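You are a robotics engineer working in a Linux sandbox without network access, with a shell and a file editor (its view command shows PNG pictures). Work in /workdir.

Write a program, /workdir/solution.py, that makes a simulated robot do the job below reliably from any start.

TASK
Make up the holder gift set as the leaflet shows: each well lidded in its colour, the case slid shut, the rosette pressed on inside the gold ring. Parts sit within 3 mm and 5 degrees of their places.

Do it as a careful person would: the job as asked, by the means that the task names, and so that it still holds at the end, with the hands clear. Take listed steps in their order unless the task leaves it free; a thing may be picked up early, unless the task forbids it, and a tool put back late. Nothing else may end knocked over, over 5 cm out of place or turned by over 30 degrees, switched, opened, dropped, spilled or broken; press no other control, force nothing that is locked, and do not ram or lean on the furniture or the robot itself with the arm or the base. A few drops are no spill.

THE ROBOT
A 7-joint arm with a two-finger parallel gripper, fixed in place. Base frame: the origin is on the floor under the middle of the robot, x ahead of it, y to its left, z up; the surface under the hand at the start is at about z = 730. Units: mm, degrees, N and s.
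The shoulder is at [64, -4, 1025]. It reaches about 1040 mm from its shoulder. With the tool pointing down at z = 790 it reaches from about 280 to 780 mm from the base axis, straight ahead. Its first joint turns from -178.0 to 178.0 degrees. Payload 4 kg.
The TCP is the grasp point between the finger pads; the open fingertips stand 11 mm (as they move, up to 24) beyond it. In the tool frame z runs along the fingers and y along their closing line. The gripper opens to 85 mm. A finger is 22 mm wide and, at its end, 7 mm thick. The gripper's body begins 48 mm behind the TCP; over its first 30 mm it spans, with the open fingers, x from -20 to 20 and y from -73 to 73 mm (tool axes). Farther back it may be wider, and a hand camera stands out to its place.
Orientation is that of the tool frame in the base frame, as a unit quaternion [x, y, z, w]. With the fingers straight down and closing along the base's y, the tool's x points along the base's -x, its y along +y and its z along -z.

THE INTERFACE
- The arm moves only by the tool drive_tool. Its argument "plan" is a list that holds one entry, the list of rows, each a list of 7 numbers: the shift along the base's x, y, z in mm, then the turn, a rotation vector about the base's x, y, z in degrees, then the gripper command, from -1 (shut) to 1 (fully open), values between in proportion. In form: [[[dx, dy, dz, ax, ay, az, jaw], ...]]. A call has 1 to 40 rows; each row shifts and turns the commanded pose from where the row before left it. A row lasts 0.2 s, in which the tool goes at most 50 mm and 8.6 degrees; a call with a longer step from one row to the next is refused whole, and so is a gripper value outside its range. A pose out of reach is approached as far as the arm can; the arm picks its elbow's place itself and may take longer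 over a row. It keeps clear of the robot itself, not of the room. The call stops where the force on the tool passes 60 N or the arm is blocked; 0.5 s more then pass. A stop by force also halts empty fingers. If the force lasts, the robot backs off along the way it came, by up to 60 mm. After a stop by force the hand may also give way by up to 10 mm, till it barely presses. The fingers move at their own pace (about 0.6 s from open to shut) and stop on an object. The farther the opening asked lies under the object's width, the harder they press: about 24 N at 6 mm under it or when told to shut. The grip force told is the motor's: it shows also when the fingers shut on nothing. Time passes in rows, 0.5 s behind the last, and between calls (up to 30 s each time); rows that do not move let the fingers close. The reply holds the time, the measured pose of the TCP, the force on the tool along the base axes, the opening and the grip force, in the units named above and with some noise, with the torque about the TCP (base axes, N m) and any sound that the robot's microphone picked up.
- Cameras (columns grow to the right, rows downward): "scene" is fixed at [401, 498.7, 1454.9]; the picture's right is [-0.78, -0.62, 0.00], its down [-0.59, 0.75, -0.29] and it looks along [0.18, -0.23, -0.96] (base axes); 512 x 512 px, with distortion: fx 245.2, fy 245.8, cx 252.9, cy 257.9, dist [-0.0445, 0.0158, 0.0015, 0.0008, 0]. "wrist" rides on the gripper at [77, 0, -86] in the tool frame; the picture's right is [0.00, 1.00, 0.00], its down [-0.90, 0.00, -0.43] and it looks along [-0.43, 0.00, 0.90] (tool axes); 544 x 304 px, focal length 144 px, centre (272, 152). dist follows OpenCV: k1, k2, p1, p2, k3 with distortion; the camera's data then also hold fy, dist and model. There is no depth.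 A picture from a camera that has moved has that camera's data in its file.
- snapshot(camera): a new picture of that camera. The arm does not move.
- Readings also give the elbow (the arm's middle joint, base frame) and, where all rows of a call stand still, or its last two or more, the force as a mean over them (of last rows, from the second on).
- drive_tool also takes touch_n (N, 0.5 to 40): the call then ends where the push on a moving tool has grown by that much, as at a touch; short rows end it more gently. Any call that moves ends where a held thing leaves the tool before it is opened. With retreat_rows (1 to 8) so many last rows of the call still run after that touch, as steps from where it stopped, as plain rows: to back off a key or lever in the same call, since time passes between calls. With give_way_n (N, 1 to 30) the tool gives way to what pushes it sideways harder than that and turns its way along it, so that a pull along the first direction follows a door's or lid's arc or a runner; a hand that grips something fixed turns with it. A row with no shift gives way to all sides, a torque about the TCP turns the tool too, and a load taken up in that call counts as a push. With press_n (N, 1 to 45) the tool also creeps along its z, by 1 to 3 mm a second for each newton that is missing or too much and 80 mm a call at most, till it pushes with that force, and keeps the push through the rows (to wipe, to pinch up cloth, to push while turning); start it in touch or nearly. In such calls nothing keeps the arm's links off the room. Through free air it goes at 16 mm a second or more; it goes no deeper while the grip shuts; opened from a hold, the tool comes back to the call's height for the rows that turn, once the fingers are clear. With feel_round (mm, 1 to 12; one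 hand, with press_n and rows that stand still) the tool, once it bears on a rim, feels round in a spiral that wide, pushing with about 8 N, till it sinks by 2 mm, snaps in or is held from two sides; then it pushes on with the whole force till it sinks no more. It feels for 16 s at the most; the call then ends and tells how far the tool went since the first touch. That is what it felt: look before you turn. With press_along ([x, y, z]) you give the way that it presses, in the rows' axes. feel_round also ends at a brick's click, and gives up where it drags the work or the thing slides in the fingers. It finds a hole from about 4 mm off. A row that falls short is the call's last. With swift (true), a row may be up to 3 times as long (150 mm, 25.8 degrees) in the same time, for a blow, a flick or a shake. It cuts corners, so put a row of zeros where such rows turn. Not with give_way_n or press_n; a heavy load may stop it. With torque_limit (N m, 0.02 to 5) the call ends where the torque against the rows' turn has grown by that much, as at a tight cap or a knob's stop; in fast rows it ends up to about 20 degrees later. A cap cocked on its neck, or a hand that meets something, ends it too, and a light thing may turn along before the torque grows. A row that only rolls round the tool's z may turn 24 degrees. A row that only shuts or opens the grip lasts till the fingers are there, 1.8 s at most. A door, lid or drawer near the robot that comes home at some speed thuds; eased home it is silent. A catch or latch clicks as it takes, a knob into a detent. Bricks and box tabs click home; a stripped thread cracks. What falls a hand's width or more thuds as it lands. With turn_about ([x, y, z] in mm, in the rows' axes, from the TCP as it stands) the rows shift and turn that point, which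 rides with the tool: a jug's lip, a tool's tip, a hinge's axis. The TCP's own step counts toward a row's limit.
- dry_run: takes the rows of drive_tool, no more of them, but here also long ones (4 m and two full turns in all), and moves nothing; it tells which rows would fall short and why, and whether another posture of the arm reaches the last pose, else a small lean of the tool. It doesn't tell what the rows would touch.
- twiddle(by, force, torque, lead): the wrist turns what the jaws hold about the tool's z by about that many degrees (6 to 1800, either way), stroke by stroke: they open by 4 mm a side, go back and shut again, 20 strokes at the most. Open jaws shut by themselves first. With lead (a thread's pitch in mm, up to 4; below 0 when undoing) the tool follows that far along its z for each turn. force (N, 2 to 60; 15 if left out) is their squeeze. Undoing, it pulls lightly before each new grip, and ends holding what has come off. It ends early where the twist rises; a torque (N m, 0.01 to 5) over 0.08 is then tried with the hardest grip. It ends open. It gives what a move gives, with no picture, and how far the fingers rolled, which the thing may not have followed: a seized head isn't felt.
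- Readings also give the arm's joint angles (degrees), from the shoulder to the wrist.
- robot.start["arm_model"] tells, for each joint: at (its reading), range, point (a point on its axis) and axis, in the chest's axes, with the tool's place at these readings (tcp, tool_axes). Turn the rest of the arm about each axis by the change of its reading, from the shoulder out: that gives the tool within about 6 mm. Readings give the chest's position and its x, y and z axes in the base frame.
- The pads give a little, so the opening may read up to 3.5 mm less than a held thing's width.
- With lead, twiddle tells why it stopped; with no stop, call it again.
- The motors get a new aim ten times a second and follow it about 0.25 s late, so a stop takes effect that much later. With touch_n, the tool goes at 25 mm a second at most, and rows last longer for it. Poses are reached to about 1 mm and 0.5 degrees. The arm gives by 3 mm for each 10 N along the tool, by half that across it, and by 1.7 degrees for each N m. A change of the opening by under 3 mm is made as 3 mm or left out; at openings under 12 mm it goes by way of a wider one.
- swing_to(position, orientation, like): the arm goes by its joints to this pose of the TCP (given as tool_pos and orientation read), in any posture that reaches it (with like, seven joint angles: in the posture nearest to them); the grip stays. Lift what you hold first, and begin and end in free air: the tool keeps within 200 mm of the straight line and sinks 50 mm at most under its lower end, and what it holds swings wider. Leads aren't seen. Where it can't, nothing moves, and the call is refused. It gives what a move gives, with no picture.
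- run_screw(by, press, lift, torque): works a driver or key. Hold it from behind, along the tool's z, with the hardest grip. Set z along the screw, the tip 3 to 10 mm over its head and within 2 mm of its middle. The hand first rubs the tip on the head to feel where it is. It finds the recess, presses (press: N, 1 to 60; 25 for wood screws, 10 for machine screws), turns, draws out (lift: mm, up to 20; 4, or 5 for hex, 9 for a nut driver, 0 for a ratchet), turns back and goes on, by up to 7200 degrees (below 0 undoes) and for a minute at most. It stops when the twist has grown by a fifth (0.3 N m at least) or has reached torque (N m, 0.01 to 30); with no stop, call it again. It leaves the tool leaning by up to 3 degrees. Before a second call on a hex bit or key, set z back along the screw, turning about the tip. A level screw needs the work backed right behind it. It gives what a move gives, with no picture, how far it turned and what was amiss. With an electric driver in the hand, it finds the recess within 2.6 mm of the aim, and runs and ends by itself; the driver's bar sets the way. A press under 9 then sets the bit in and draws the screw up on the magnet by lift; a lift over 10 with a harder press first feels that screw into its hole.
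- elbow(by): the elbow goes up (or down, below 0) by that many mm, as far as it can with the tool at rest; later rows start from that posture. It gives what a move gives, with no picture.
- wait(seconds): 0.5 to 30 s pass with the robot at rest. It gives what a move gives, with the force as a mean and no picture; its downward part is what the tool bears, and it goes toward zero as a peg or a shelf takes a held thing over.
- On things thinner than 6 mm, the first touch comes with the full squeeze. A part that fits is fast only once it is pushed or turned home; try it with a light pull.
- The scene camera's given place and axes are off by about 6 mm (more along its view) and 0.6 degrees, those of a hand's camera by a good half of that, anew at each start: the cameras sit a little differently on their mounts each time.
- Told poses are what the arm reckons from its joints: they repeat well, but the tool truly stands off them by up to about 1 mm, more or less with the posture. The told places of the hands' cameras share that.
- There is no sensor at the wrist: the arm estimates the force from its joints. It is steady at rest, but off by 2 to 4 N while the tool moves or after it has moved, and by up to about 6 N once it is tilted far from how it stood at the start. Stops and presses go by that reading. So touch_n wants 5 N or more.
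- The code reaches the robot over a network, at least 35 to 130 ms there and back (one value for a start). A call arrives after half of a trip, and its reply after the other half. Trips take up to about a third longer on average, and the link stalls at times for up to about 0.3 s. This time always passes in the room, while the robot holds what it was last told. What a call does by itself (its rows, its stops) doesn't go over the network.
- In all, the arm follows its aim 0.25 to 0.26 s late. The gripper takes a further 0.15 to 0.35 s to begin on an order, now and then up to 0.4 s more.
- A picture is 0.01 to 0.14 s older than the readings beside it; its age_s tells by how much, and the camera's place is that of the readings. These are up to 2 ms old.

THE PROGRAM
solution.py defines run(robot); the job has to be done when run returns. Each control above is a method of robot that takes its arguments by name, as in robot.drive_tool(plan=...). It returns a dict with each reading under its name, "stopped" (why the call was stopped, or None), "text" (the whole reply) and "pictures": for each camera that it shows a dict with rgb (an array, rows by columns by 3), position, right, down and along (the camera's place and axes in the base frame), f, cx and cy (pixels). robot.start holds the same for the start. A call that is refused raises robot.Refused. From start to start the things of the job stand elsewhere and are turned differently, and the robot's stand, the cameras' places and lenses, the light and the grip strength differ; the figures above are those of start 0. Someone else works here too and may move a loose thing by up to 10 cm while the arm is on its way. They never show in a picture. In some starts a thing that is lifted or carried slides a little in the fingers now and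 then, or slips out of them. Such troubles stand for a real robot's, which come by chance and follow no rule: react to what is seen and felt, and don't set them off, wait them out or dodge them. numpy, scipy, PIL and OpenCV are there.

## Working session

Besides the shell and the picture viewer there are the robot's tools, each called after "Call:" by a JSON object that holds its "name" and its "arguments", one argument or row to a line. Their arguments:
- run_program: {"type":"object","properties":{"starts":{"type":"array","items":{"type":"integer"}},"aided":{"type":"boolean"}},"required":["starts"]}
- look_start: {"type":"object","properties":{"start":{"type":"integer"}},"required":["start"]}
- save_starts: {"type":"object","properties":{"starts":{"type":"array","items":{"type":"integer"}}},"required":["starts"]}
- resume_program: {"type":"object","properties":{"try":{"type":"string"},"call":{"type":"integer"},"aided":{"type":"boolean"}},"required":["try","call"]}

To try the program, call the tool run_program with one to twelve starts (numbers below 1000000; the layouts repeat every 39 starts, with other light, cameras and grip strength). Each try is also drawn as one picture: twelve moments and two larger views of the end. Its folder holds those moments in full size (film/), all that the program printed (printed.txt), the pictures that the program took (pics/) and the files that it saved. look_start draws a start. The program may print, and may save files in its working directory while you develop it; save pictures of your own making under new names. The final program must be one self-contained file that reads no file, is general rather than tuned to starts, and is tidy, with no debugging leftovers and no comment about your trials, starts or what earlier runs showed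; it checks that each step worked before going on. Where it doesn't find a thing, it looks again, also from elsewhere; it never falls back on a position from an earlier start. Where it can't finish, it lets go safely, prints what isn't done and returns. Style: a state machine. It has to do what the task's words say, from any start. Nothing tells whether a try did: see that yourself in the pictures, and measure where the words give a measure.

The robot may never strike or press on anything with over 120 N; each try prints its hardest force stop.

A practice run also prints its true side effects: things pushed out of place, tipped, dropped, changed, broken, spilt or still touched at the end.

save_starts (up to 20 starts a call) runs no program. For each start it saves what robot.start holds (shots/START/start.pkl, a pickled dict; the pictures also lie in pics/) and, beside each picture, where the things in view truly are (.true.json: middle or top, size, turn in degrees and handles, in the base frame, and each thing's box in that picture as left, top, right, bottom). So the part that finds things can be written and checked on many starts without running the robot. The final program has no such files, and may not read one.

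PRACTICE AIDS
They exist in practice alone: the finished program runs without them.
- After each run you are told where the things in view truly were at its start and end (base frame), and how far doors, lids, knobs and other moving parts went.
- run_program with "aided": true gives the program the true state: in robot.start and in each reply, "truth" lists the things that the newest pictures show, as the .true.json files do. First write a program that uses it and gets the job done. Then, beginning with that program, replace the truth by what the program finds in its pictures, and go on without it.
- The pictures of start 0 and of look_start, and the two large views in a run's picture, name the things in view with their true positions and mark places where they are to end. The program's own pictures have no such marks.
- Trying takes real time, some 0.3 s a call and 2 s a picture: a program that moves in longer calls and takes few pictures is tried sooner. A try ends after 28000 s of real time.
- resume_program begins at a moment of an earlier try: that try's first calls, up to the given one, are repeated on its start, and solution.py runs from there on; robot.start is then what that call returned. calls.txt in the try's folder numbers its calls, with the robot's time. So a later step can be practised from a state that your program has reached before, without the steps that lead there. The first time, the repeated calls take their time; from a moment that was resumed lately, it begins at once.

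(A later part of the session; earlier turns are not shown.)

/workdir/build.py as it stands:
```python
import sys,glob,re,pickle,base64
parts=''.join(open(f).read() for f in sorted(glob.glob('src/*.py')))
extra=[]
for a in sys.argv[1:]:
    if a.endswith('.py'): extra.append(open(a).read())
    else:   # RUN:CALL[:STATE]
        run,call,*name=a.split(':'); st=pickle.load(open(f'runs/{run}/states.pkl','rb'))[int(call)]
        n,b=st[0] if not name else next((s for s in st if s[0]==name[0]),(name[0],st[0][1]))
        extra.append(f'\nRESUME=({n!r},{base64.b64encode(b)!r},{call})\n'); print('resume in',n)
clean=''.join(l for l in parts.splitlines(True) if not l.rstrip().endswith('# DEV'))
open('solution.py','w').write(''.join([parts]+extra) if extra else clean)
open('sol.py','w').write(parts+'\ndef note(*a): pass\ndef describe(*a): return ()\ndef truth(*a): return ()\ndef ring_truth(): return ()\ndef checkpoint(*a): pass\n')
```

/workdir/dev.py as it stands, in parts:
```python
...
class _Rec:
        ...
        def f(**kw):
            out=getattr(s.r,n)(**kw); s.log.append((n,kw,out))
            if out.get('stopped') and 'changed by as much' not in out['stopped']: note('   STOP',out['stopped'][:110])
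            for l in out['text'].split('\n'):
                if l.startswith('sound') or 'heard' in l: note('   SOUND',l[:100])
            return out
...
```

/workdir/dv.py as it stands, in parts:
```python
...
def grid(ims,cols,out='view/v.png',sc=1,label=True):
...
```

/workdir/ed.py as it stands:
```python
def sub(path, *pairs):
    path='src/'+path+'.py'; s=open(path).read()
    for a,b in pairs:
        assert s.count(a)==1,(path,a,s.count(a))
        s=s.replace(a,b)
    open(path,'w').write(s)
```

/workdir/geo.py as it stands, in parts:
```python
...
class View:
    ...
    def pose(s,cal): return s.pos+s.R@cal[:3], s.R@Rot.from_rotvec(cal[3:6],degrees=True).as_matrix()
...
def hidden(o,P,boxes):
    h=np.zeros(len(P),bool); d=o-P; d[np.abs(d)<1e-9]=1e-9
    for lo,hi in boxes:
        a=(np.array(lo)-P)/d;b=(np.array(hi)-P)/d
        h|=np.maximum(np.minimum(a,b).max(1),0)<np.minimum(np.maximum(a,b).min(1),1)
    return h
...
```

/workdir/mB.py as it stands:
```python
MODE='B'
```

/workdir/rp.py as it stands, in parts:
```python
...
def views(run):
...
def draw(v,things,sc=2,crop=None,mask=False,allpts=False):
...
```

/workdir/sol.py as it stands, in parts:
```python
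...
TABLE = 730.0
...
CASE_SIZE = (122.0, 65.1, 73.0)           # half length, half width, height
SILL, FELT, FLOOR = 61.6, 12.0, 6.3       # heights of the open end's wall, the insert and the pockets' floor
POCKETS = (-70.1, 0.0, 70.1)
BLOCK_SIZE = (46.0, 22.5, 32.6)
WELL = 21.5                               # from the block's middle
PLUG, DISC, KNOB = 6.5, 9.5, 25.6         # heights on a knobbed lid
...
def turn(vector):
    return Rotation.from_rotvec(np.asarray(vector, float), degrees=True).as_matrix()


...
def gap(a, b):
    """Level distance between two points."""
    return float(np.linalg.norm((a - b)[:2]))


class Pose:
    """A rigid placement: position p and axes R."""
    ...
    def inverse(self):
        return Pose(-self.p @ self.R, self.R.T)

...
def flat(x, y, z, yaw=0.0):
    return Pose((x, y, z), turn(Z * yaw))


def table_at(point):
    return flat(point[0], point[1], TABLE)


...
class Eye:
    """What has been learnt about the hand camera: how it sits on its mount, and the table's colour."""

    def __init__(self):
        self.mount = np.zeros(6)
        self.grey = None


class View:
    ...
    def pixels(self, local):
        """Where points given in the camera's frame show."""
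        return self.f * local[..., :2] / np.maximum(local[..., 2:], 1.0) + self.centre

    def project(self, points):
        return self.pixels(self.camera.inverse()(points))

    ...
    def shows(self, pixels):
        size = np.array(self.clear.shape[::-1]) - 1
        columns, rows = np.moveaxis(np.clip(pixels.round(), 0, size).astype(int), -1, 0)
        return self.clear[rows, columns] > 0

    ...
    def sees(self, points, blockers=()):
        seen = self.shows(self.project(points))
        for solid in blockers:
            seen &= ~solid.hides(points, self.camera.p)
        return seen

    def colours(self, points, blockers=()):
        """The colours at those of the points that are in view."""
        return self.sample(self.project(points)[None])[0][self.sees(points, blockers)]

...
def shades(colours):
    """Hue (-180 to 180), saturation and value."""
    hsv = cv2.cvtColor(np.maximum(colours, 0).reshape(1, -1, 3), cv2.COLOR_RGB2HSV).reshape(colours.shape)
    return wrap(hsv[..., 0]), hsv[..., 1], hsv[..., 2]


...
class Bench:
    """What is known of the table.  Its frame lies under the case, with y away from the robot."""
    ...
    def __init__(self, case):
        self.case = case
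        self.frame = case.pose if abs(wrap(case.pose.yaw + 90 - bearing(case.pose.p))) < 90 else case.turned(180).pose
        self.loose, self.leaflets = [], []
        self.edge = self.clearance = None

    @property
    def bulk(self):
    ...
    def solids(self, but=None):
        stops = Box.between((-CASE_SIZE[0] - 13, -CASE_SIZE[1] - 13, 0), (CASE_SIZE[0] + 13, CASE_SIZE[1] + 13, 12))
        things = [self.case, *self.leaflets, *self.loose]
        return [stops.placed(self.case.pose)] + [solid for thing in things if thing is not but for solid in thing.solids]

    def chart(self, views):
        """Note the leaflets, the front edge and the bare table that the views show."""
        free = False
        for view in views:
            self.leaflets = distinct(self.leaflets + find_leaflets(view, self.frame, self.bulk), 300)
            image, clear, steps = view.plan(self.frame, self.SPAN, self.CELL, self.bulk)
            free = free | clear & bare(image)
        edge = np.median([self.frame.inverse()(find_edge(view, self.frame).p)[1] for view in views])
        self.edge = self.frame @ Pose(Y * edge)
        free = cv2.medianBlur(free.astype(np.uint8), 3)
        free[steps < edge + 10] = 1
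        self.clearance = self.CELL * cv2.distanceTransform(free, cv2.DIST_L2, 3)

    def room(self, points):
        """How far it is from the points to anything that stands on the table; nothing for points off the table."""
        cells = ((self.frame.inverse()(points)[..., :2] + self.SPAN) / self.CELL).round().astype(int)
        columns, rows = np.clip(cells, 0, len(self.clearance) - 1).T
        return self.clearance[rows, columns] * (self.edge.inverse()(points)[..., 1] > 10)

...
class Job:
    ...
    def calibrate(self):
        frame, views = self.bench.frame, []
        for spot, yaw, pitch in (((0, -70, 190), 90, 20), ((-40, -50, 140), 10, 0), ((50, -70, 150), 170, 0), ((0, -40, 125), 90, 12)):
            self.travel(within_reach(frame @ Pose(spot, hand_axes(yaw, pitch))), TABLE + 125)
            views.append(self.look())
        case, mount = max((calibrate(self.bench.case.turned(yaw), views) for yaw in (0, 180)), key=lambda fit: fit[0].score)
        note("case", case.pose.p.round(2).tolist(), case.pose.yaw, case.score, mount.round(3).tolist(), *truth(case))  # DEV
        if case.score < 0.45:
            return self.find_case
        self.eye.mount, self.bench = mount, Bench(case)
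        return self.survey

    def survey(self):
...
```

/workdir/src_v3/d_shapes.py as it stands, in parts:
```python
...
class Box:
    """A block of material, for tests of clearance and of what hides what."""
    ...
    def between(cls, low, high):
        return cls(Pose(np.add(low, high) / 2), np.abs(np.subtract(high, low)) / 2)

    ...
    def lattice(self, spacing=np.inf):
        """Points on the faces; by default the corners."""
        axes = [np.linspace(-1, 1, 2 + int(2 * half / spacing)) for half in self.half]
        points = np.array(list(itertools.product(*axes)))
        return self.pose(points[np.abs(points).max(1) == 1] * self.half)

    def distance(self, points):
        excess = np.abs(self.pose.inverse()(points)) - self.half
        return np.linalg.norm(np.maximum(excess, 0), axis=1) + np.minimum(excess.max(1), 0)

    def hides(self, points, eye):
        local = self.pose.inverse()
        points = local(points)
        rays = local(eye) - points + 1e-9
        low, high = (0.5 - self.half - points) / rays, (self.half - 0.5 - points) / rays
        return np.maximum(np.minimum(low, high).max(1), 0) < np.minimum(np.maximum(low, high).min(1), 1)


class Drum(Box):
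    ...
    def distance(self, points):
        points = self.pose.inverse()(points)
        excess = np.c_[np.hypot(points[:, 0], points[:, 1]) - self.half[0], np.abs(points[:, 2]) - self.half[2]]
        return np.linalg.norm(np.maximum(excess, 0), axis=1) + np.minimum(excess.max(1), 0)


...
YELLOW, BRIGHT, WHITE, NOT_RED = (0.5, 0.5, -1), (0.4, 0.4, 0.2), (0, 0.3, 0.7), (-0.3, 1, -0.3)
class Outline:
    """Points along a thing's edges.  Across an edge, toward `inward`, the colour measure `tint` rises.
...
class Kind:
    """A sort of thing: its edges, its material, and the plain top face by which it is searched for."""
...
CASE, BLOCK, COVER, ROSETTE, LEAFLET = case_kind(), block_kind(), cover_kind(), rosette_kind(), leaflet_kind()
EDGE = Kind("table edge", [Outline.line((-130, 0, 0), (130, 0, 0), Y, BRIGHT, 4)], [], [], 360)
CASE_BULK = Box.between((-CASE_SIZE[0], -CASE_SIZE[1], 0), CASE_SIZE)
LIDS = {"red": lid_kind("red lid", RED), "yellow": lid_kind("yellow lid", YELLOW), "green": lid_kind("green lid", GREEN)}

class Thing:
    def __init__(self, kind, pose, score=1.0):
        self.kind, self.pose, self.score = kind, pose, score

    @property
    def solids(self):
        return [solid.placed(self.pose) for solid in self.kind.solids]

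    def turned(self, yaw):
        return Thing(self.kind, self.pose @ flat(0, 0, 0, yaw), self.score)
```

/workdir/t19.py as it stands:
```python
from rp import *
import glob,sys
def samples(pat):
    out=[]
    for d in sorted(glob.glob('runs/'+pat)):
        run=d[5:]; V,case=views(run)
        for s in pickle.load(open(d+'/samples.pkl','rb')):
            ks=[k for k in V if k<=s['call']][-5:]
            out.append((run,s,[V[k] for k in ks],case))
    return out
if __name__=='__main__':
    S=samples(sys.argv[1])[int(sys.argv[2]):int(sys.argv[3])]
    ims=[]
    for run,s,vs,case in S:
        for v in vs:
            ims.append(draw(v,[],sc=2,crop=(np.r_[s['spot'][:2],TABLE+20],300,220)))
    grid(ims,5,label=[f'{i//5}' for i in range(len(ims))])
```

```bash
cd /workdir && cat > src/f_strays.py <<'E'


# ---------------------------------------------------------------- finding fallen parts

WOOD, PAINT, RIM = range(3)


class Skin:
    """Points on a thing's surface.  Each has a normal, as long as the area that it stands for, and a look."""

    def __init__(self, middle, patches):
        self.middle = np.array(middle, float)
        self.point, self.normal, self.look = (np.concatenate(column) for column in zip(*patches))
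        self.point = self.point - self.middle

    @staticmethod
    def patch(points, normal, area, look):
        return np.array(points, float), np.broadcast_to(normal, np.shape(points)) * area / len(points), np.full(len(points), look)

    @classmethod
    def band(cls, centre, radius, outward, upward, width, look, count=14):
        ring = Outline.ring(centre, radius, -1, BRIGHT, count)
        return cls.patch(ring.point, ring.inward * outward + Z * upward, 2 * np.pi * radius * width, look)


def block_skin():
    half, patches = np.multiply(BLOCK_SIZE, (1, 1, 0.5)), []
    for axis, side in itertools.product(np.eye(3), (-1, 1)):
        for inset, look, area in ((3.5, WOOD, 4 * half.prod() / (half @ axis)), (0, RIM, 16 * half @ (1 - axis))):
            points = Box(Pose(Z * half[2] + side * axis * half), (half - inset) * (1 - axis)).lattice(13)
            points = np.unique(points, axis=0)
            border = (np.abs(points - Z * half[2]) > half - 0.1).sum(1) > 1
            patches.append(Skin.patch(points[border] if look == RIM else points, side * axis, area, look))
    patches += [Skin.band((x, 0, BLOCK_SIZE[2]), 19.5, 0, 1, 6, RIM) for x in (-WELL, WELL)]
    return Skin(Z * half[2], patches)


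def lid_skin():
    """Normals are bent away from where the disc would hide the point."""
    bands = ((KNOB, 4, 0, 1, 6, PAINT, 5), (22, 6.5, 1, 0.4, 7, PAINT, 8), (15, 6.5, 0.8, 0.7, 7, PAINT, 8),
             (DISC + 1, 12, 0, 1, 7, PAINT, 10), (DISC, 18.5, 0, 1, 5, PAINT), (8, 20.5, 1, 0, 4, PAINT, 20), (PLUG, 20, 0.6, -0.8, 2, PAINT, 20),
             (3, 18.5, 1, -0.3, 6, WOOD), (0, 16, 0, -1, 6, WOOD), (0, 8, 0, -1, 11, WOOD, 8),
             (DISC, 21, 0, 1, 3, RIM), (0, 18.5, 0, -1, 3, RIM))
    return Skin(Z * 9, [Skin.band(Z * z, *band) for z, *band in bands])


SKINS = {BLOCK: block_skin(), **dict.fromkeys(LIDS.values(), lid_skin())}


class Evidence:
    """For each pixel and look: from -1 if it isn't there, to 1 if it is there and no known thing accounts for it."""

    def __init__(self, view, kind, case, known, case_hue):
        self.view = view
        rows, columns = np.indices(view.clear.shape)
        rays = np.dstack([(np.dstack([columns, rows]) - view.centre) / view.f, np.ones(rows.shape)]) @ view.camera.R.T
        eye, rays = view.camera.p, rays.reshape(-1, 3)
        lookalikes = {WOOD: (BLOCK, COVER, ROSETTE, LEAFLET, FITTINGS), PAINT: (kind, LEAFLET, {LIDS["red"]: FELT_INSERT, LIDS["yellow"]: ROSETTE}.get(kind))}
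        solids = [(None, Box.between((-2000, -2000, 0), (2000, 2000, TABLE)))] + [(thing.kind, solid) for thing in known for solid in thing.solids]
        depths = np.array([solid.entry(eye, rays) for _, solid in solids]).reshape(-1, *rows.shape)
        self.depth = depths.min(0) * view.clear

        hue, saturation, value = shades(view.image)
        wood = np.minimum.reduce([(hue - case_hue - 5) / 3, (case_hue + 28 - hue) / 3, (saturation - 0.2) / 0.05, (0.62 - saturation) / 0.05])
        middle, spread, least = PAINTS.get(kind, (0, 1, 1))
        paint = np.minimum((spread - np.abs(hue - middle)) / 3, (saturation - least) / 0.05)
        logs = cv2.GaussianBlur(np.log(np.maximum(view.image, 0) + 0.2), (0, 0), 0.8)
        rim = np.minimum(np.linalg.norm(np.linalg.norm(np.gradient(logs, axis=(0, 1)), axis=0), axis=2) / 0.12, 1.3) - 0.4
        layers = []
        for look, layer in ((WOOD, wood), (PAINT, paint)):
            explained = np.array([owner in lookalikes[look] for owner, _ in solids])[depths.argmin(0)]
            explained = cv2.dilate(explained.astype(np.uint8), np.ones((5, 5)))
            layers.append(np.clip(layer, -1, 1 - explained) * np.clip(value / 0.2 - 0.5, 0, 1))
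        self.layers = cv2.GaussianBlur(np.dstack([*layers, rim]).astype(np.float32), (0, 0), 0.8)

    def at(self, local, look):
        """The evidence for points of the camera's frame; none where they are hidden."""
        columns, rows = np.moveaxis(np.clip(self.view.pixels(local) + 0.5, 0, np.array(self.depth.shape[::-1]) - 1).astype(int), -1, 0)
        return self.layers[rows, columns, look] * (local[..., 2] < self.depth[rows, columns] - 1.5) * (local[..., 2] > 20)

    def weigh(self, skin, places, turns):
        """The area by which the picture speaks for the thing lying at each of the poses."""
        camera = self.view.camera.inverse()
        turns = (camera.R @ turns).transpose(0, 2, 1)
        local = skin.point @ turns + camera(places)[:, None]
        facing = -np.einsum("ijk,ijk->ij", skin.normal @ turns, local) / np.linalg.norm(local, axis=2)
        return (np.maximum(facing, 0) * self.at(local, skin.look)).sum(1)


def find_fallen(views, kind, centre, case, known):
    """The block or lid that lies in any attitude near a spot, and is none of the known things.

    Random poses are bred: the best are kept and varied by ever less.  The score is the area per view that agrees.
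    """
    rim = case.pose([(x, y, CASE_SIZE[2]) for x in range(-110, 111, 10) for y in (-60, 60)])
    case_hue = np.median(np.concatenate([[25], *(shades(view.colours(rim))[0] for view in views if view.sees(rim).any())]))
    evidence = [Evidence(view, kind, case, known, case_hue) for view in views]
    skin, chance = SKINS[kind], np.random.default_rng(0)

    spots = table_at(centre)(chance.uniform((-200, -200, 3), (200, 200, 95), (300000, 3)))
    promise = sum(np.maximum(*(e.at(e.view.camera.inverse()(spots), look) for look in (WOOD, PAINT))) for e in evidence)
    places = spots[np.argsort(-promise)[:600]]
    turns = np.tile(np.eye(3), (len(places), 1, 1))
    for shift, spin, keep in zip(np.geomspace(10, 0.5, 14), np.r_[180, np.geomspace(30, 1, 13)], np.geomspace(300, 3, 14).astype(int)):
        brood = 6000 // len(places) if len(places) > 40 else 150
        wobble = chance.normal(size=(len(places), brood, 6)) * (np.arange(brood) > 0)[:, None]
        places = (places[:, None] + shift * wobble[..., :3]).reshape(-1, 3)
        turns = turn(spin * wobble[..., 3:].reshape(-1, 3)) @ np.repeat(turns, brood, axis=0)
        if kind is BLOCK:
            turns[1::4] = turns[1::4] @ turn(np.outer(chance.integers(1, 4, len(turns[1::4])) * 90, X))
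        scores = sum(e.weigh(skin, places, turns) for e in evidence) / len(views)
        best = scores.reshape(-1, brood).argmax(1) + brood * np.arange(len(scores) // brood)
        best = best[np.argsort(-scores[best])[:keep]]
        places, turns, scores = places[best], turns[best], scores[best]
    return Thing(kind, Pose(places[0], turns[0]) @ Pose(-skin.middle), scores[0])
E
python3 - <<'E'
from ed import sub
sub('d_shapes',
('''    def hides(self, points, eye):
        local = self.pose.inverse()
        points = local(points)
        rays = local(eye) - points + 1e-9
        low, high = (0.5 - self.half - points) / rays, (self.half - 0.5 - points) / rays
        return np.maximum(np.minimum(low, high).max(1), 0) < np.minimum(np.maximum(low, high).min(1), 1)
''','''    def entry(self, eye, rays, inset=0.0):
        """After how many of its lengths each ray from the eye enters."""
        eye, rays = self.pose.inverse()(eye), rays @ self.pose.R + 1e-9
        low, high = (inset - self.half - eye) / rays, (self.half - inset - eye) / rays
        near, far = np.maximum(np.minimum(low, high).max(1), 0), np.maximum(low, high).min(1)
        return np.where(near < far, near, np.inf)

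    def hides(self, points, eye):
        return self.entry(eye, points - eye, 0.5) < 1
'''),
('''CASE_BULK =''','''FITTINGS = Kind("pocket floors and stops", CASE.face_, [], [], 360)
CASE_BULK ='''))
s=open('src/d_shapes.py').read()
s=s.replace('''FITTINGS = Kind("pocket floors and stops", CASE.face_, [], [], 360)
''','''STOPS = Box.between((-CASE_SIZE[0] - 13, -CASE_SIZE[1] - 13, 0), (CASE_SIZE[0] + 13, CASE_SIZE[1] + 13, 12))
FITTINGS = Kind("fittings", [CASE.face], [], [Box.between((x - 23, -47, 0), (x + 23, 47, FELT + 0.1)) for x in POCKETS] +
                [Box.between((x * 135, y * 78, 0), (x * 100, y * 45, 11)) for x in (-1, 1) for y in (-1, 1)], 360)
FELT_INSERT = Kind("felt", [CASE.face], [], [Box.between((-115, -58, 0), (115, 58, FELT))], 360)
''')
s=s.replace('''

class Thing:''','''PAINTS = {LIDS["red"]: (-3, 15, 0.4), LIDS["yellow"]: (47, 13, 0.6), LIDS["green"]: (130, 40, 0.24)}     # hue, its range, least saturation


class Thing:''')
open('src/d_shapes.py','w').write(s)
E
python3 build.py dev.py exp16.py mB.py; cat > t22.py <<'E'
from t19 import *
import time
from multiprocessing import Pool
K={k.name:k for k in [BLOCK,*LIDS.values()]}
def job(n):
    run,s,vs,case=S[n]; kind=K[s['kind']]
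    note_=[l for l in open(f'runs/{run}/notes.txt') if l.startswith(f"[{s['call']}] DROP")][0]; tilt=int(note_.split()[-1])
    key='block' if kind is BLOCK else 'knobbed'
    ts={tuple(t['centre']):t for v in vs for t in v.truth}
    t=min([t for t in ts.values() if t['tilt']==tilt and key in t['name']],key=lambda t:np.linalg.norm(np.array(t['centre'][:2])-s['spot'][:2]))
    known=[case,Thing(FITTINGS,case.pose),Thing(FELT_INSERT,case.pose)]+[Thing(K[k],Pose(p,R)) for k,p,R in s['placed']]
    for o in ts.values():
        c=np.array(o['centre'])
        if o is t or any(gap(c,k.pose.p)<6 and key in k.kind.name+'knobbed' for k in known[3:]): continue
        if 'block' in o['name'] and o['tilt']==0: known.append(Thing(BLOCK,flat(*c[:2],c[2]-16.3,o['yaw'])))
        elif 'block' in o['name'] or 'knobbed' in o['name']:
            if o['tilt']==0 and kind is not BLOCK: known.append(Thing(kind,flat(*c[:2],c[2]-12.8)))
            elif o['tilt']: known.append(Thing(Kind('x',[CASE.face],[],[Box(Pose(),[22]*3 if 'kn' in o['name'] else [40,40,20])],0),Pose(c))); known[-1].kind.name='LEAF'
        elif 'sliding' in o['name']: known.append(Thing(COVER,flat(*c[:2],TABLE+12,o['yaw'])))
        elif 'rosette' in o['name']: known.append(Thing(ROSETTE,flat(*c[:2],TABLE)))
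    for k in known:
        if k.kind.name=='LEAF':
            sol=k.solids[0]; k.kind=LEAFLET; k.__class__=type('T',(Thing,),{'solids':[sol]})
    t0=time.time(); f=find_fallen(vs,kind,s['spot'],case,known)
    c=f.pose(Z*(16.3 if kind is BLOCK else 12.8))
    txt=f"{n} {kind.name} score {f.score:.0f} err {(c-t['centre']).round(1)} tilt {f.pose.tilt:.0f}/{tilt} {time.time()-t0:.1f}s"
    ims=[]
    for v in (vs[0],vs[4]):
        im=draw(v,[],sc=2); sk=SKINS[kind]
        P=f.pose(sk.point+sk.middle); ok=(((sk.normal@f.pose.R.T)*(v.camera.p-P)).sum(1)>0)&(sk.look==RIM)
        for q in v.project(P[ok]): cv2.circle(im,tuple(((q+.5)*2-.5).round().astype(int)),1,(0,255,255),-1)
        w,h=(250,200) if kind is BLOCK else (190,150)
        cc=(v.project(np.array(t['centre']))*2).astype(int);a=int(np.clip(cc[0]-w//2,0,im.shape[1]-w));b=int(np.clip(cc[1]-h//2,0,im.shape[0]-h))
        ims.append(im[b:b+h,a:a+w].copy())
    return txt,ims
S=samples(sys.argv[1])
with Pool(8) as p: R=p.map(job,range(len(S)))
for r in R: print(r[0])
grid([i for r in R for i in r[1]],8 if len(S)>10 else 4,label=[n//2 for n in range(2*len(R))])
E
nproc; OMP_NUM_THREADS=1 python3 t22.py '058*'
```

```text
2
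0 red lid score 1030 err [-0.2 -0.8  0. ] tilt 2/0 35.9s
1 yellow lid score 1032 err [  59.9 -277.   -28.7] tilt 134/169 35.0s
2 green lid score 457 err [-0.6 -0.1  1.4] tilt 83/80 35.0s
3 yellow lid score 1049 err [ 101.4 -214.8   -4.7] tilt 133/136 35.1s
4 green lid score 434 err [-3.8  2.1  0.6] tilt 54/75 34.9s
5 red lid score 80 err [114.3 123.1 -61.6] tilt 140/50 33.4s
6 red lid score 812 err [ 1.   0.2 -0.3] tilt 31/36 35.2s
7 yellow lid score 701 err [  69.1 -297.4  -32.4] tilt 130/180 34.8s
8 green lid score 861 err [ 1.  -0.3  0. ] tilt 4/0 29.2s
9 yellow lid score 920 err [1.  0.  0.8] tilt 57/59 29.6s
10 green lid score 407 err [  95. -252.  -30.] tilt 123/59 30.0s
11 green lid score 667 err [  67.7 -251.2  -52. ] tilt 134/61 29.5s
12 red lid score 505 err [ 145.6 -251.2   -0.1] tilt 124/135 29.1s
13 yellow lid score 548 err [ 0.4 -0.4 -0.6] tilt 133/135 31.1s
14 green lid score 622 err [ 1.1  0.1 -3.1] tilt 138/136 30.3s
15 yellow lid score 498 err [-0.5  0.1 -0.7] tilt 131/135 29.9s
16 green lid score 491 err [-3.7  4.   4.9] tilt 16/74 24.6s
17 red lid score 554 err [ 1.2  2.1 -1.5] tilt 171/180 24.0s
18 green lid score 144 err [-2.7  4.4 -6.4] tilt 179/170 24.0s
19 yellow lid score 219 err [208.7   3.4 -36.1] tilt 134/0 24.8s
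20 yellow lid score 289 err [-1.2  0.9 -0.3] tilt 83/82 23.5s
21 green lid score 231 err [146.7  57.1 -52.4] tilt 171/0 23.5s
22 red lid score 290 err [-1.6  0.8 -0.4] tilt 94/90 23.2s
```

View /workdir/view/v.png

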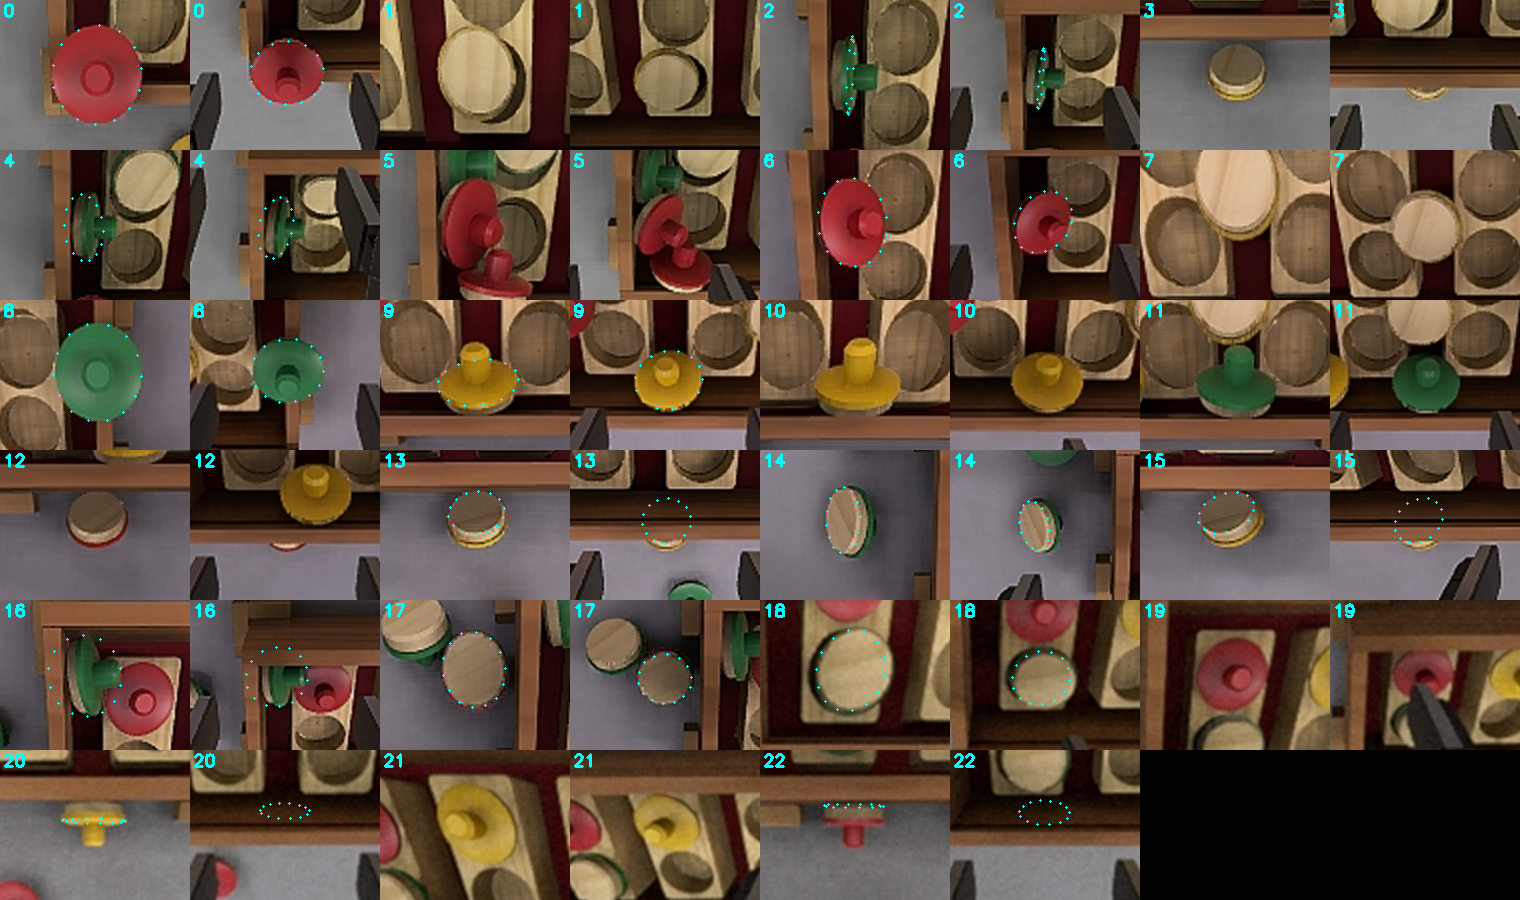

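```bash
cd /workdir && python3 - <<'E'
import re
s=open('t22.py').read()
s=s.replace("    t0=time.time();","""    if len(sys.argv)>2:
        ims=[]
        for v in (vs[0],vs[3]):
            e=Evidence(v,kind,case,known,25); ims+=[draw(v,[],sc=1),np.clip(e.layers*(1,1,0)*127+127,0,255).astype(np.uint8)]
        return '',ims
    t0=time.time();""")
s=s.replace("with Pool(8) as p: R=p.map(job,range(len(S)))","with Pool(2) as p: R=p.map(job,list(map(int,sys.argv[2:])) or range(len(S)))").replace("8 if len(S)>10 else 4,label=[n//2 for n in range(2*len(R))]","8 if len(R)>10 else 4,label=[n//2 for n in range(4*len(R))]")
open('t22.py','w').write(s)
E
OMP_NUM_THREADS=1 python3 t22.py '058*' 1 7 19
```

```text
(no output)
```

View /workdir/view/v.png

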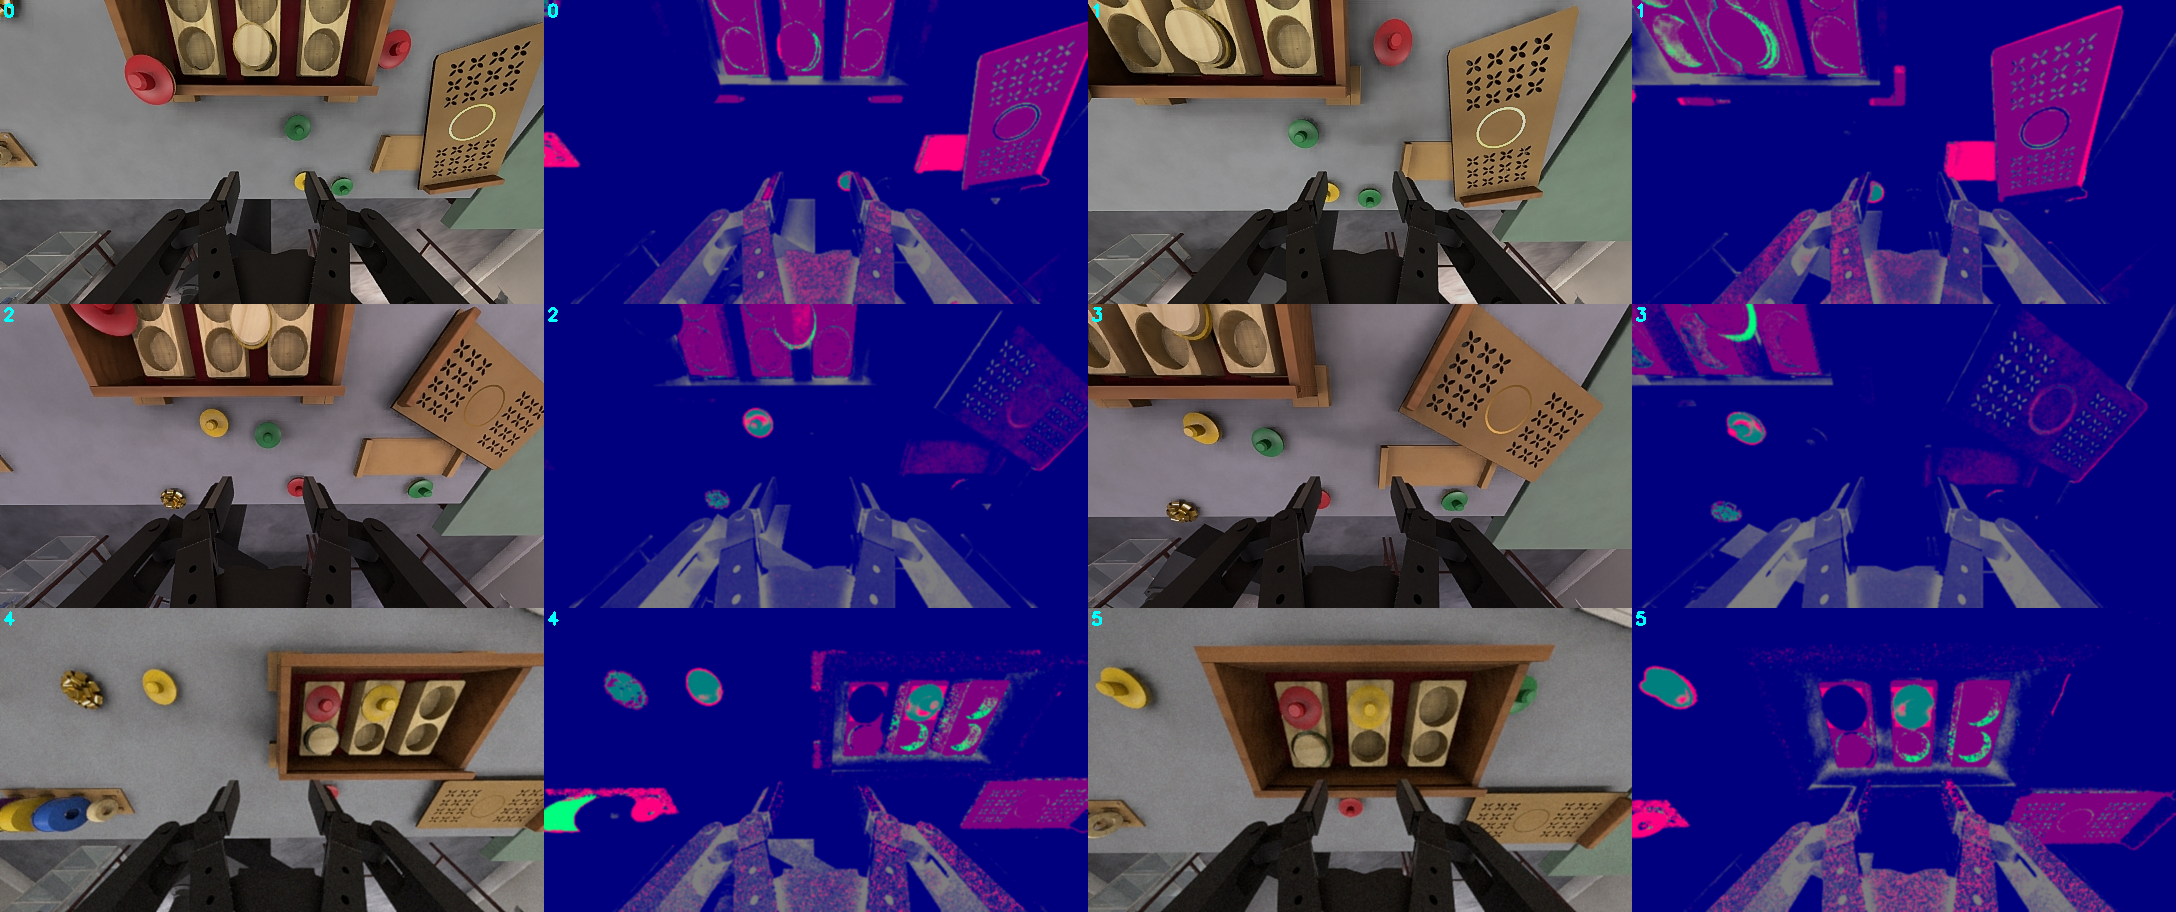

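```bash
cd /workdir && python3 - <<'E'
from ed import sub
s=open('src/f_strays.py').read()
i=s.index('class Evidence:')
s=s[:i]+'''class Evidence:
    """For each pixel and look: from -1 if it isn't there, to 1 if it is there and nothing known accounts for it."""

    def __init__(self, view, kind, bench, known):
        self.view = view
        rows, columns = np.indices(view.clear.shape).reshape(2, -1)
        eye, rays = view.camera.p, np.c_[(np.c_[columns, rows] - view.centre) / view.f, np.ones(len(rows))] @ view.camera.R.T
        owners, solids = zip((None, TABLE_TOP), *((thing.kind, solid) for thing in known for solid in thing.solids))
        depths = np.array([solid.entry(eye, rays) for solid in solids])
        depth, first = np.minimum(depths.min(0), 2000), depths.argmin(0)
        cluttered = (first == 0) & ~bench.lookup(bench.ever_bare, eye + rays * depth[:, None])
        self.depth = depth.reshape(view.clear.shape) * view.clear

        image = np.maximum(view.image, 0) + 0.1
        hue, saturation, value = shades(image)
        layers = []
        for middle, spread, least, most, lookalikes in ((view.eye.case_hue + 17, 12, 0.17, 0.55, WOODEN), PAINTS[kind]):
            match = np.minimum((spread - np.abs(hue - middle)) / 3, np.minimum(saturation - least, most - saturation) / 0.04)
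            explained = cluttered | np.array([owner in (kind, LEAFLET, *lookalikes) for owner in owners])[first]
            explained = cv2.dilate(explained.reshape(hue.shape).astype(np.uint8), np.ones((5, 5)))
            layers.append(np.clip(match, -1, 1 - explained) * np.clip(value / 0.2 - 0.8, 0, 1))
        slopes = np.gradient(cv2.GaussianBlur(np.log(image + 0.1), (0, 0), 0.8), axis=(0, 1))
        layers.append(np.minimum(np.sqrt(np.square(slopes).sum((0, 3))) / 0.12, 1.3) - 0.4)
        self.layers = cv2.GaussianBlur(np.dstack(layers).astype(np.float32), (0, 0), 0.7)

    def at(self, local, look):
        """The evidence for points of the camera's frame; none where they are hidden."""
        columns, rows = np.moveaxis(np.clip(self.view.pixels(local) + 0.5, 0, np.array(self.depth.shape[::-1]) - 1).astype(int), -1, 0)
        return self.layers[rows, columns, look] * (local[..., 2] < self.depth[rows, columns] - 1.5) * (local[..., 2] > 20)

    def weigh(self, skin, places, turns):
        """The area by which the picture speaks for the thing lying at each of the poses."""
        camera = self.view.camera.inverse()
        turns = (camera.R @ turns).transpose(0, 2, 1)
        local = skin.point @ turns + camera(places)[:, None]
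        facing = -np.einsum("ijk,ijk->ij", skin.normal @ turns, local) / np.sqrt(np.einsum("ijk,ijk->ij", local, local))
        return (np.maximum(facing, 0) * self.at(local, skin.look)).sum(1)


def find_fallen(views, kind, centre, bench, known):
    """The block or lid that lies in any attitude near a spot, and is none of the known things.

    Random poses are bred: the best are kept and varied by ever less.  The score is the share of its face that shows.
    """
    evidence = [Evidence(view, kind, bench, known) for view in views]
    skin, chance = SKINS[kind], np.random.default_rng(0)
    walls = [TABLE_TOP] + [solid for thing in known if thing.kind in (CASE, FELT_INSERT) for solid in thing.solids]

    def weigh(places, turns):
        rims = (skin.point[skin.look == RIM][::2] @ turns.transpose(0, 2, 1) + places[:, None]).reshape(-1, 3)
        sunk = -np.min([wall.distance(rims) for wall in walls], axis=0).reshape(len(places), -1).min(1)
        return sum(e.weigh(skin, places, turns) for e in evidence) / len(views) / skin.face - 0.04 * np.maximum(sunk - 1, 0)

    spots = table_at(centre)(chance.uniform((-200, -200, 3), (200, 200, 95), (300000, 3)))
    promise = sum(np.maximum(*(e.at(e.view.camera.inverse()(spots), look) for look in (WOOD, PAINT))) for e in evidence)
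    places = spots[np.argsort(-promise)[:600]]
    turns = np.tile(np.eye(3), (len(places), 1, 1))
    for shift, spin, keep in zip(np.geomspace(10, 0.5, 14), np.r_[180, np.geomspace(30, 1, 13)], np.geomspace(300, 3, 14).astype(int)):
        brood = min(6000 // len(places), 150)
        wobble = chance.normal(size=(len(places), brood, 6)) * (np.arange(brood) > 0)[:, None]
        places = (places[:, None] + shift * wobble[..., :3]).reshape(-1, 3)
        turns = turn(spin * wobble[..., 3:].reshape(-1, 3)) @ np.repeat(turns, brood, axis=0)
        if kind is BLOCK:         # its outline alone hardly tells which side the wells are on
            turns = turns @ turn(np.outer(chance.choice((0, 90, 180, 270), len(turns), p=(0.85, 0.05, 0.05, 0.05)), X))
        scores = weigh(places, turns)
        best = scores.reshape(-1, brood).argmax(1) + np.arange(0, len(scores), brood)
        best = best[np.argsort(-scores[best])[:keep]]
        places, turns, scores = places[best], turns[best], scores[best]
    return Thing(kind, Pose(places[0], turns[0]) @ Pose(-skin.middle), scores[0])
'''
s=s.replace('''    def __init__(self, middle, patches):
        self.middle = np.array(middle, float)
''','''    def __init__(self, middle, face, patches):
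        self.middle, self.face = middle, face
''').replace("return Skin(Z * half[2], patches)","return Skin(Z * half[2], 4 * half[0] * half[1], patches)").replace("Skin(Z * 9, [","Skin(Z * 9, np.pi * 21 ** 2, [")
s=s.replace('''SKINS = {BLOCK: block_skin(), **dict.fromkeys(LIDS.values(), lid_skin())}
''','''SKINS = {BLOCK: block_skin(), **dict.fromkeys(LIDS.values(), lid_skin())}
WOODEN = (BLOCK, COVER, ROSETTE, FITTINGS)
# Hue and its spread, least and most saturation, and what else has that colour.
PAINTS = {LIDS["red"]: (-3, 15, 0.35, 2, (FELT_INSERT,)), LIDS["yellow"]: (47, 13, 0.55, 2, (ROSETTE,)),
          LIDS["green"]: (130, 40, 0.2, 2, ()), BLOCK: (0, 0, 0, 0, ())}
''')
open('src/f_strays.py','w').write(s)
s=open('src/d_shapes.py').read()
i=s.index('PAINTS ='); j=s.index('\n',i)
s=s[:i]+'TABLE_TOP = Box.between((-2000, -2000, 0), (2000, 2000, TABLE))'+s[j:]
s=s.replace("[Box.between((x - 23, -47, 0), (x + 23, 47, FELT + 0.1)) for x in POCKETS] +\n                [Box.between((x * 135, y * 78, 0), (x * 100, y * 45, 11)) for x in (-1, 1) for y in (-1, 1)], 360)","[STOPS] + [Box.between((x - 23, -47, 0), (x + 23, 47, FELT + 0.1)) for x in POCKETS], 360)")
s=s.replace("[STOPS] + [Box","[Box")
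open('src/d_shapes.py','w').write(s)
sub('e_sight',('''and the table's colour."""''','''the table's colour and the case's hue."""'''),('self.grey = None\n','self.grey = self.case_hue = None\n'))
sub('g_plan',
('''        self.edge = self.clearance = None
''','''        self.edge = self.clearance = None
        self.ever_bare = False
'''),
('''        stops = Box.between((-CASE_SIZE[0] - 13, -CASE_SIZE[1] - 13, 0), (CASE_SIZE[0] + 13, CASE_SIZE[1] + 13, 12))
''',''),('[stops.placed','[STOPS.placed'),
('''        free[steps < edge + 10] = 1
''','''        self.ever_bare |= free > 0
        free[steps < edge + 10] = 1
'''),
('''    def room(self, points):''','''    def lookup(self, chart, points):
        cells = ((self.frame.inverse()(points)[..., :2] + self.SPAN) / self.CELL).round().astype(int)
        columns, rows = np.clip(cells, 0, len(chart) - 1).T
        return chart[rows, columns]

    def room(self, points):'''),
('''        cells = ((self.frame.inverse()(points)[..., :2] + self.SPAN) / self.CELL).round().astype(int)
        columns, rows = np.clip(cells, 0, len(self.clearance) - 1).T
        return self.clearance[rows, columns] *''','''        return self.lookup(self.clearance, points) *'''))
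sub('h_job',('''        self.eye.mount, self.bench = mount, Bench(case)
''','''        self.eye.mount, self.bench = mount, Bench(case)
        self.eye.case_hue = np.median(shades(views[0].colours(case.pose(CASE.face.point * (1, 0.92, 1))))[0])
'''))
sub('h_job',('''        self.eye.case_hue = np.median(shades(views[0].colours(case.pose(CASE.face.point * (1, 0.92, 1))))[0])
''','''        rim = case.pose([(x, y, CASE_SIZE[2]) for x in range(-110, 111, 10) for y in (-60, 60)])
        self.eye.case_hue = np.median(shades(views[0].colours(rim))[0])
'''))
s=open('t22.py').read()
s=s.replace("Evidence(v,kind,case,known,25)","Evidence(v,kind,bench,known)").replace("s['spot'],case,known","s['spot'],bench,known").replace("score {f.score:.0f}","score {f.score:.2f}")
s=s.replace("    if len(sys.argv)>2:","""    V=list(views(run)[0].values()); bench=Bench(case); bench.chart(V[5:8]); known+=bench.leaflets
    vs[0].eye.case_hue=np.median(shades(V[1].colours(case.pose([(x, y, CASE_SIZE[2]) for x in range(-110, 111, 10) for y in (-60, 60)])))[0])
    if len(sys.argv)>2:""")
open('t22.py','w').write(s)
E
python3 build.py dev.py exp16.py mB.py;  OMP_NUM_THREADS=1 python3 t22.py '057*'; cp view/v.png view/b.png;  OMP_NUM_THREADS=1 python3 t22.py '058*'
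```

```text
0 block score 0.25 err [ 4.3 -1.8  3.1] tilt 70/72 12.3s
1 block score 0.38 err [0.2 0.4 3.8] tilt 51/53 10.6s
2 block score 0.12 err [-5.1 -4.2  5.3] tilt 178/90 10.0s
3 block score 0.82 err [ 0.4 -0.7  1. ] tilt 0/0 13.7s
4 block score 0.27 err [ 1.4 -2.3  1.4] tilt 86/90 18.5s
5 block score 0.71 err [ 0.7 -0.5  0.8] tilt 89/90 13.6s
6 block score 0.71 err [-1.4 -0.4  0.8] tilt 1/0 11.0s
7 block score 0.73 err [-0.9  0.2  1. ] tilt 8/7 11.8s
0 red lid score 0.67 err [-0.2 -0.6  0.4] tilt 1/0 7.0s
1 yellow lid score 0.13 err [-0.8  0.2 -1.3] tilt 165/169 8.0s
2 green lid score 0.34 err [-0.7 -0.3  1.5] tilt 83/80 8.9s
3 yellow lid score 0.45 err [-0.5 -1.1 -1.4] tilt 134/136 6.4s
4 green lid score 0.32 err [-0.2 -0.9  2.1] tilt 78/75 8.3s
5 red lid score 0.06 err [141.7 -86.4 -29.1] tilt 172/50 8.3s
6 red lid score 0.58 err [ 0.8 -0.2 -0. ] tilt 32/36 6.3s
7 yellow lid score 0.26 err [-0.5 -1.1 -2.2] tilt 170/180 8.7s
8 green lid score 0.82 err [ 1.2 -0.1  0.5] tilt 1/0 7.3s
9 yellow lid score 0.64 err [ 1.3  0.1 -0.1] tilt 59/59 9.1s
10 green lid score 0.05 err [ 86.7 -63.5 -26. ] tilt 172/59 6.5s
11 green lid score 0.48 err [-5.6 -7.   2.6] tilt 18/61 6.5s
12 red lid score 0.19 err [ 0.1 -0.8 -0.3] tilt 133/135 6.4s
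13 yellow lid score 0.37 err [ 0.9 -0.1 -0.6] tilt 135/135 7.1s
14 green lid score 0.53 err [ 1.  -0.3 -1.7] tilt 137/136 6.2s
15 yellow lid score 0.35 err [-0.4  0.1 -0.3] tilt 132/135 6.3s
16 green lid score 0.36 err [0.5 0.4 0.5] tilt 77/74 6.5s
17 red lid score 0.38 err [ 0.6  1.5 -2. ] tilt 177/180 6.3s
18 green lid score 0.11 err [-3.1  4.1 -6.3] tilt 179/170 6.6s
19 yellow lid score 0.07 err [ 18.3 -75.9 -16.2] tilt 178/0 6.2s
20 yellow lid score 0.19 err [-0.9  1.3 -0.7] tilt 88/82 5.9s
21 green lid score 0.08 err [-29.3 -26.7 -14.1] tilt 171/0 6.5s
22 red lid score 0.18 err [-2.3  0.4  1.1] tilt 92/90 5.7s
```

View /workdir/view/b.png

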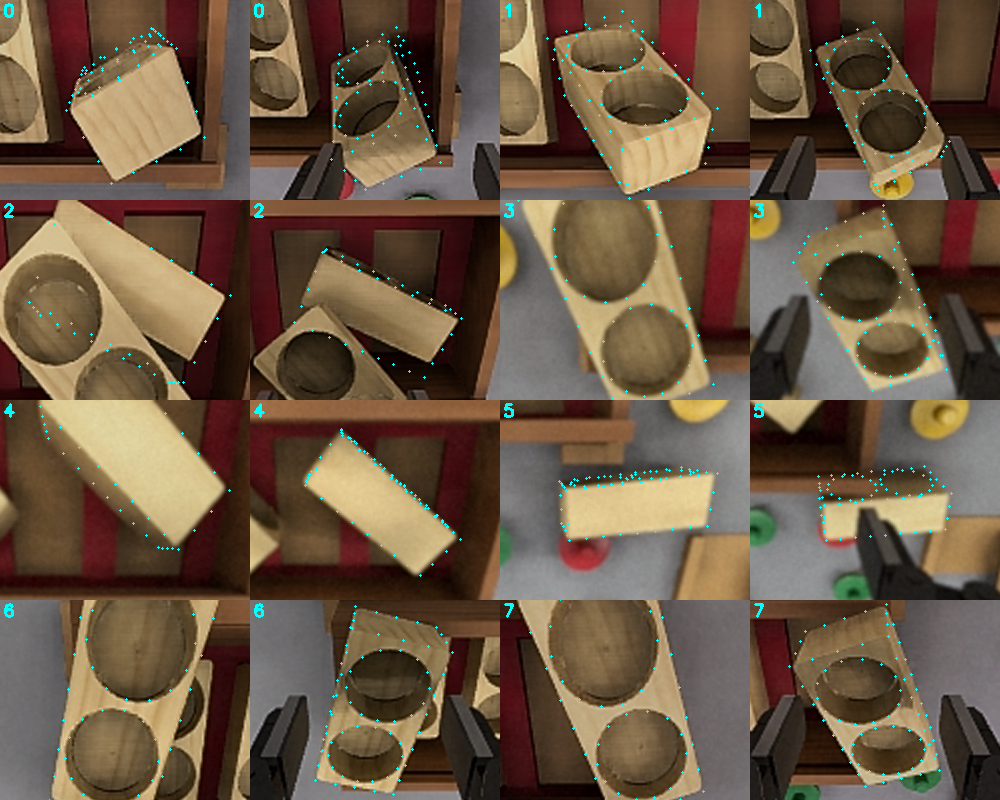

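```bash
cd /workdir && python3 - <<'E'
from ed import sub
sub('f_strays',('16 * half @ (1 - axis)','30 * half @ (1 - axis)'),('19.5, 0, 1, 6, RIM)','19.5, 0, 1, 9, RIM, 18)'),
("layers.append(np.clip(match, -1, 1 - explained) * np.clip(value / 0.2 - 0.8, 0, 1))","layers.append(np.clip(match, -np.clip(value / 0.4 - 0.4, 0, 1), (1 - explained) * np.clip(value / 0.2 - 0.8, 0, 1)))"))
E
python3 build.py dev.py exp16.py mB.py;  OMP_NUM_THREADS=1 python3 t22.py '057*'; cp view/v.png view/b.png;  OMP_NUM_THREADS=1 python3 t22.py '058*' | cut -c1-60
```

```text
0 block score 0.35 err [-10.6   3.6  12. ] tilt 3/72 11.9s
1 block score 0.52 err [-0.9  0.2  3.8] tilt 52/53 11.5s
2 block score 0.18 err [-5.7 -4.4  6.5] tilt 177/90 11.6s
3 block score 1.00 err [ 0.5 -0.7  1.3] tilt 1/0 11.5s
4 block score 0.38 err [ 0.1 -1.6  2.1] tilt 91/90 11.4s
5 block score 0.87 err [-0.1 -0.3  0.4] tilt 91/90 11.4s
6 block score 0.91 err [-1.3 -0.4  0.7] tilt 0/0 11.9s
7 block score 0.92 err [-0.8  0.5  0.8] tilt 7/7 11.6s
0 red lid score 0.67 err [ 0.1 -0.4  0.3] tilt 1/0 7.9s
1 yellow lid score 0.13 err [-0.4 -0.6 -0.7] tilt 169/169 7.
2 green lid score 0.34 err [-0.5 -0.2  1.5] tilt 84/80 6.9s
3 yellow lid score 0.46 err [-0.7 -0.9 -1.1] tilt 133/136 7.
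4 green lid score 0.33 err [-0.8 -1.5  1.7] tilt 79/75 6.6s
5 red lid score 0.05 err [ 0.  -3.5  7.3] tilt 32/50 6.7s
6 red lid score 0.59 err [ 0.8  0.9 -0.2] tilt 27/36 7.2s
7 yellow lid score 0.26 err [-0.8 -1.3 -2. ] tilt 169/180 6.
8 green lid score 0.82 err [ 0.9 -0.3  0.5] tilt 1/0 5.9s
9 yellow lid score 0.65 err [ 1.2  0.8 -0.1] tilt 57/59 6.4s
10 green lid score 0.03 err [ 33.  -19.2 -31.4] tilt 163/59 
11 green lid score 0.49 err [-5.5 -6.9  2.5] tilt 19/61 5.9s
12 red lid score 0.20 err [ 0.3 -1.3 -0.1] tilt 132/135 5.7s
13 yellow lid score 0.38 err [-0.1 -0.3  0.1] tilt 130/135 6
14 green lid score 0.53 err [ 1.  -0.3 -1.8] tilt 139/136 6.
15 yellow lid score 0.35 err [-0.2 -0.3  0.6] tilt 131/135 6
16 green lid score 0.36 err [1.  0.2 0.7] tilt 75/74 5.9s
17 red lid score 0.39 err [ 1.4  1.1 -2.9] tilt 177/180 5.9s
18 green lid score 0.10 err [-2.2  4.7 -6.8] tilt 178/170 6.
19 yellow lid score 0.07 err [  66.1 -126.4  -14.1] tilt 173
20 yellow lid score 0.19 err [-0.5  1.  -0.9] tilt 89/82 5.6
21 green lid score 0.09 err [-30.  -28.1 -13.9] tilt 171/0 6
22 red lid score 0.18 err [-2.2  0.3  1.4] tilt 92/90 5.8s
```

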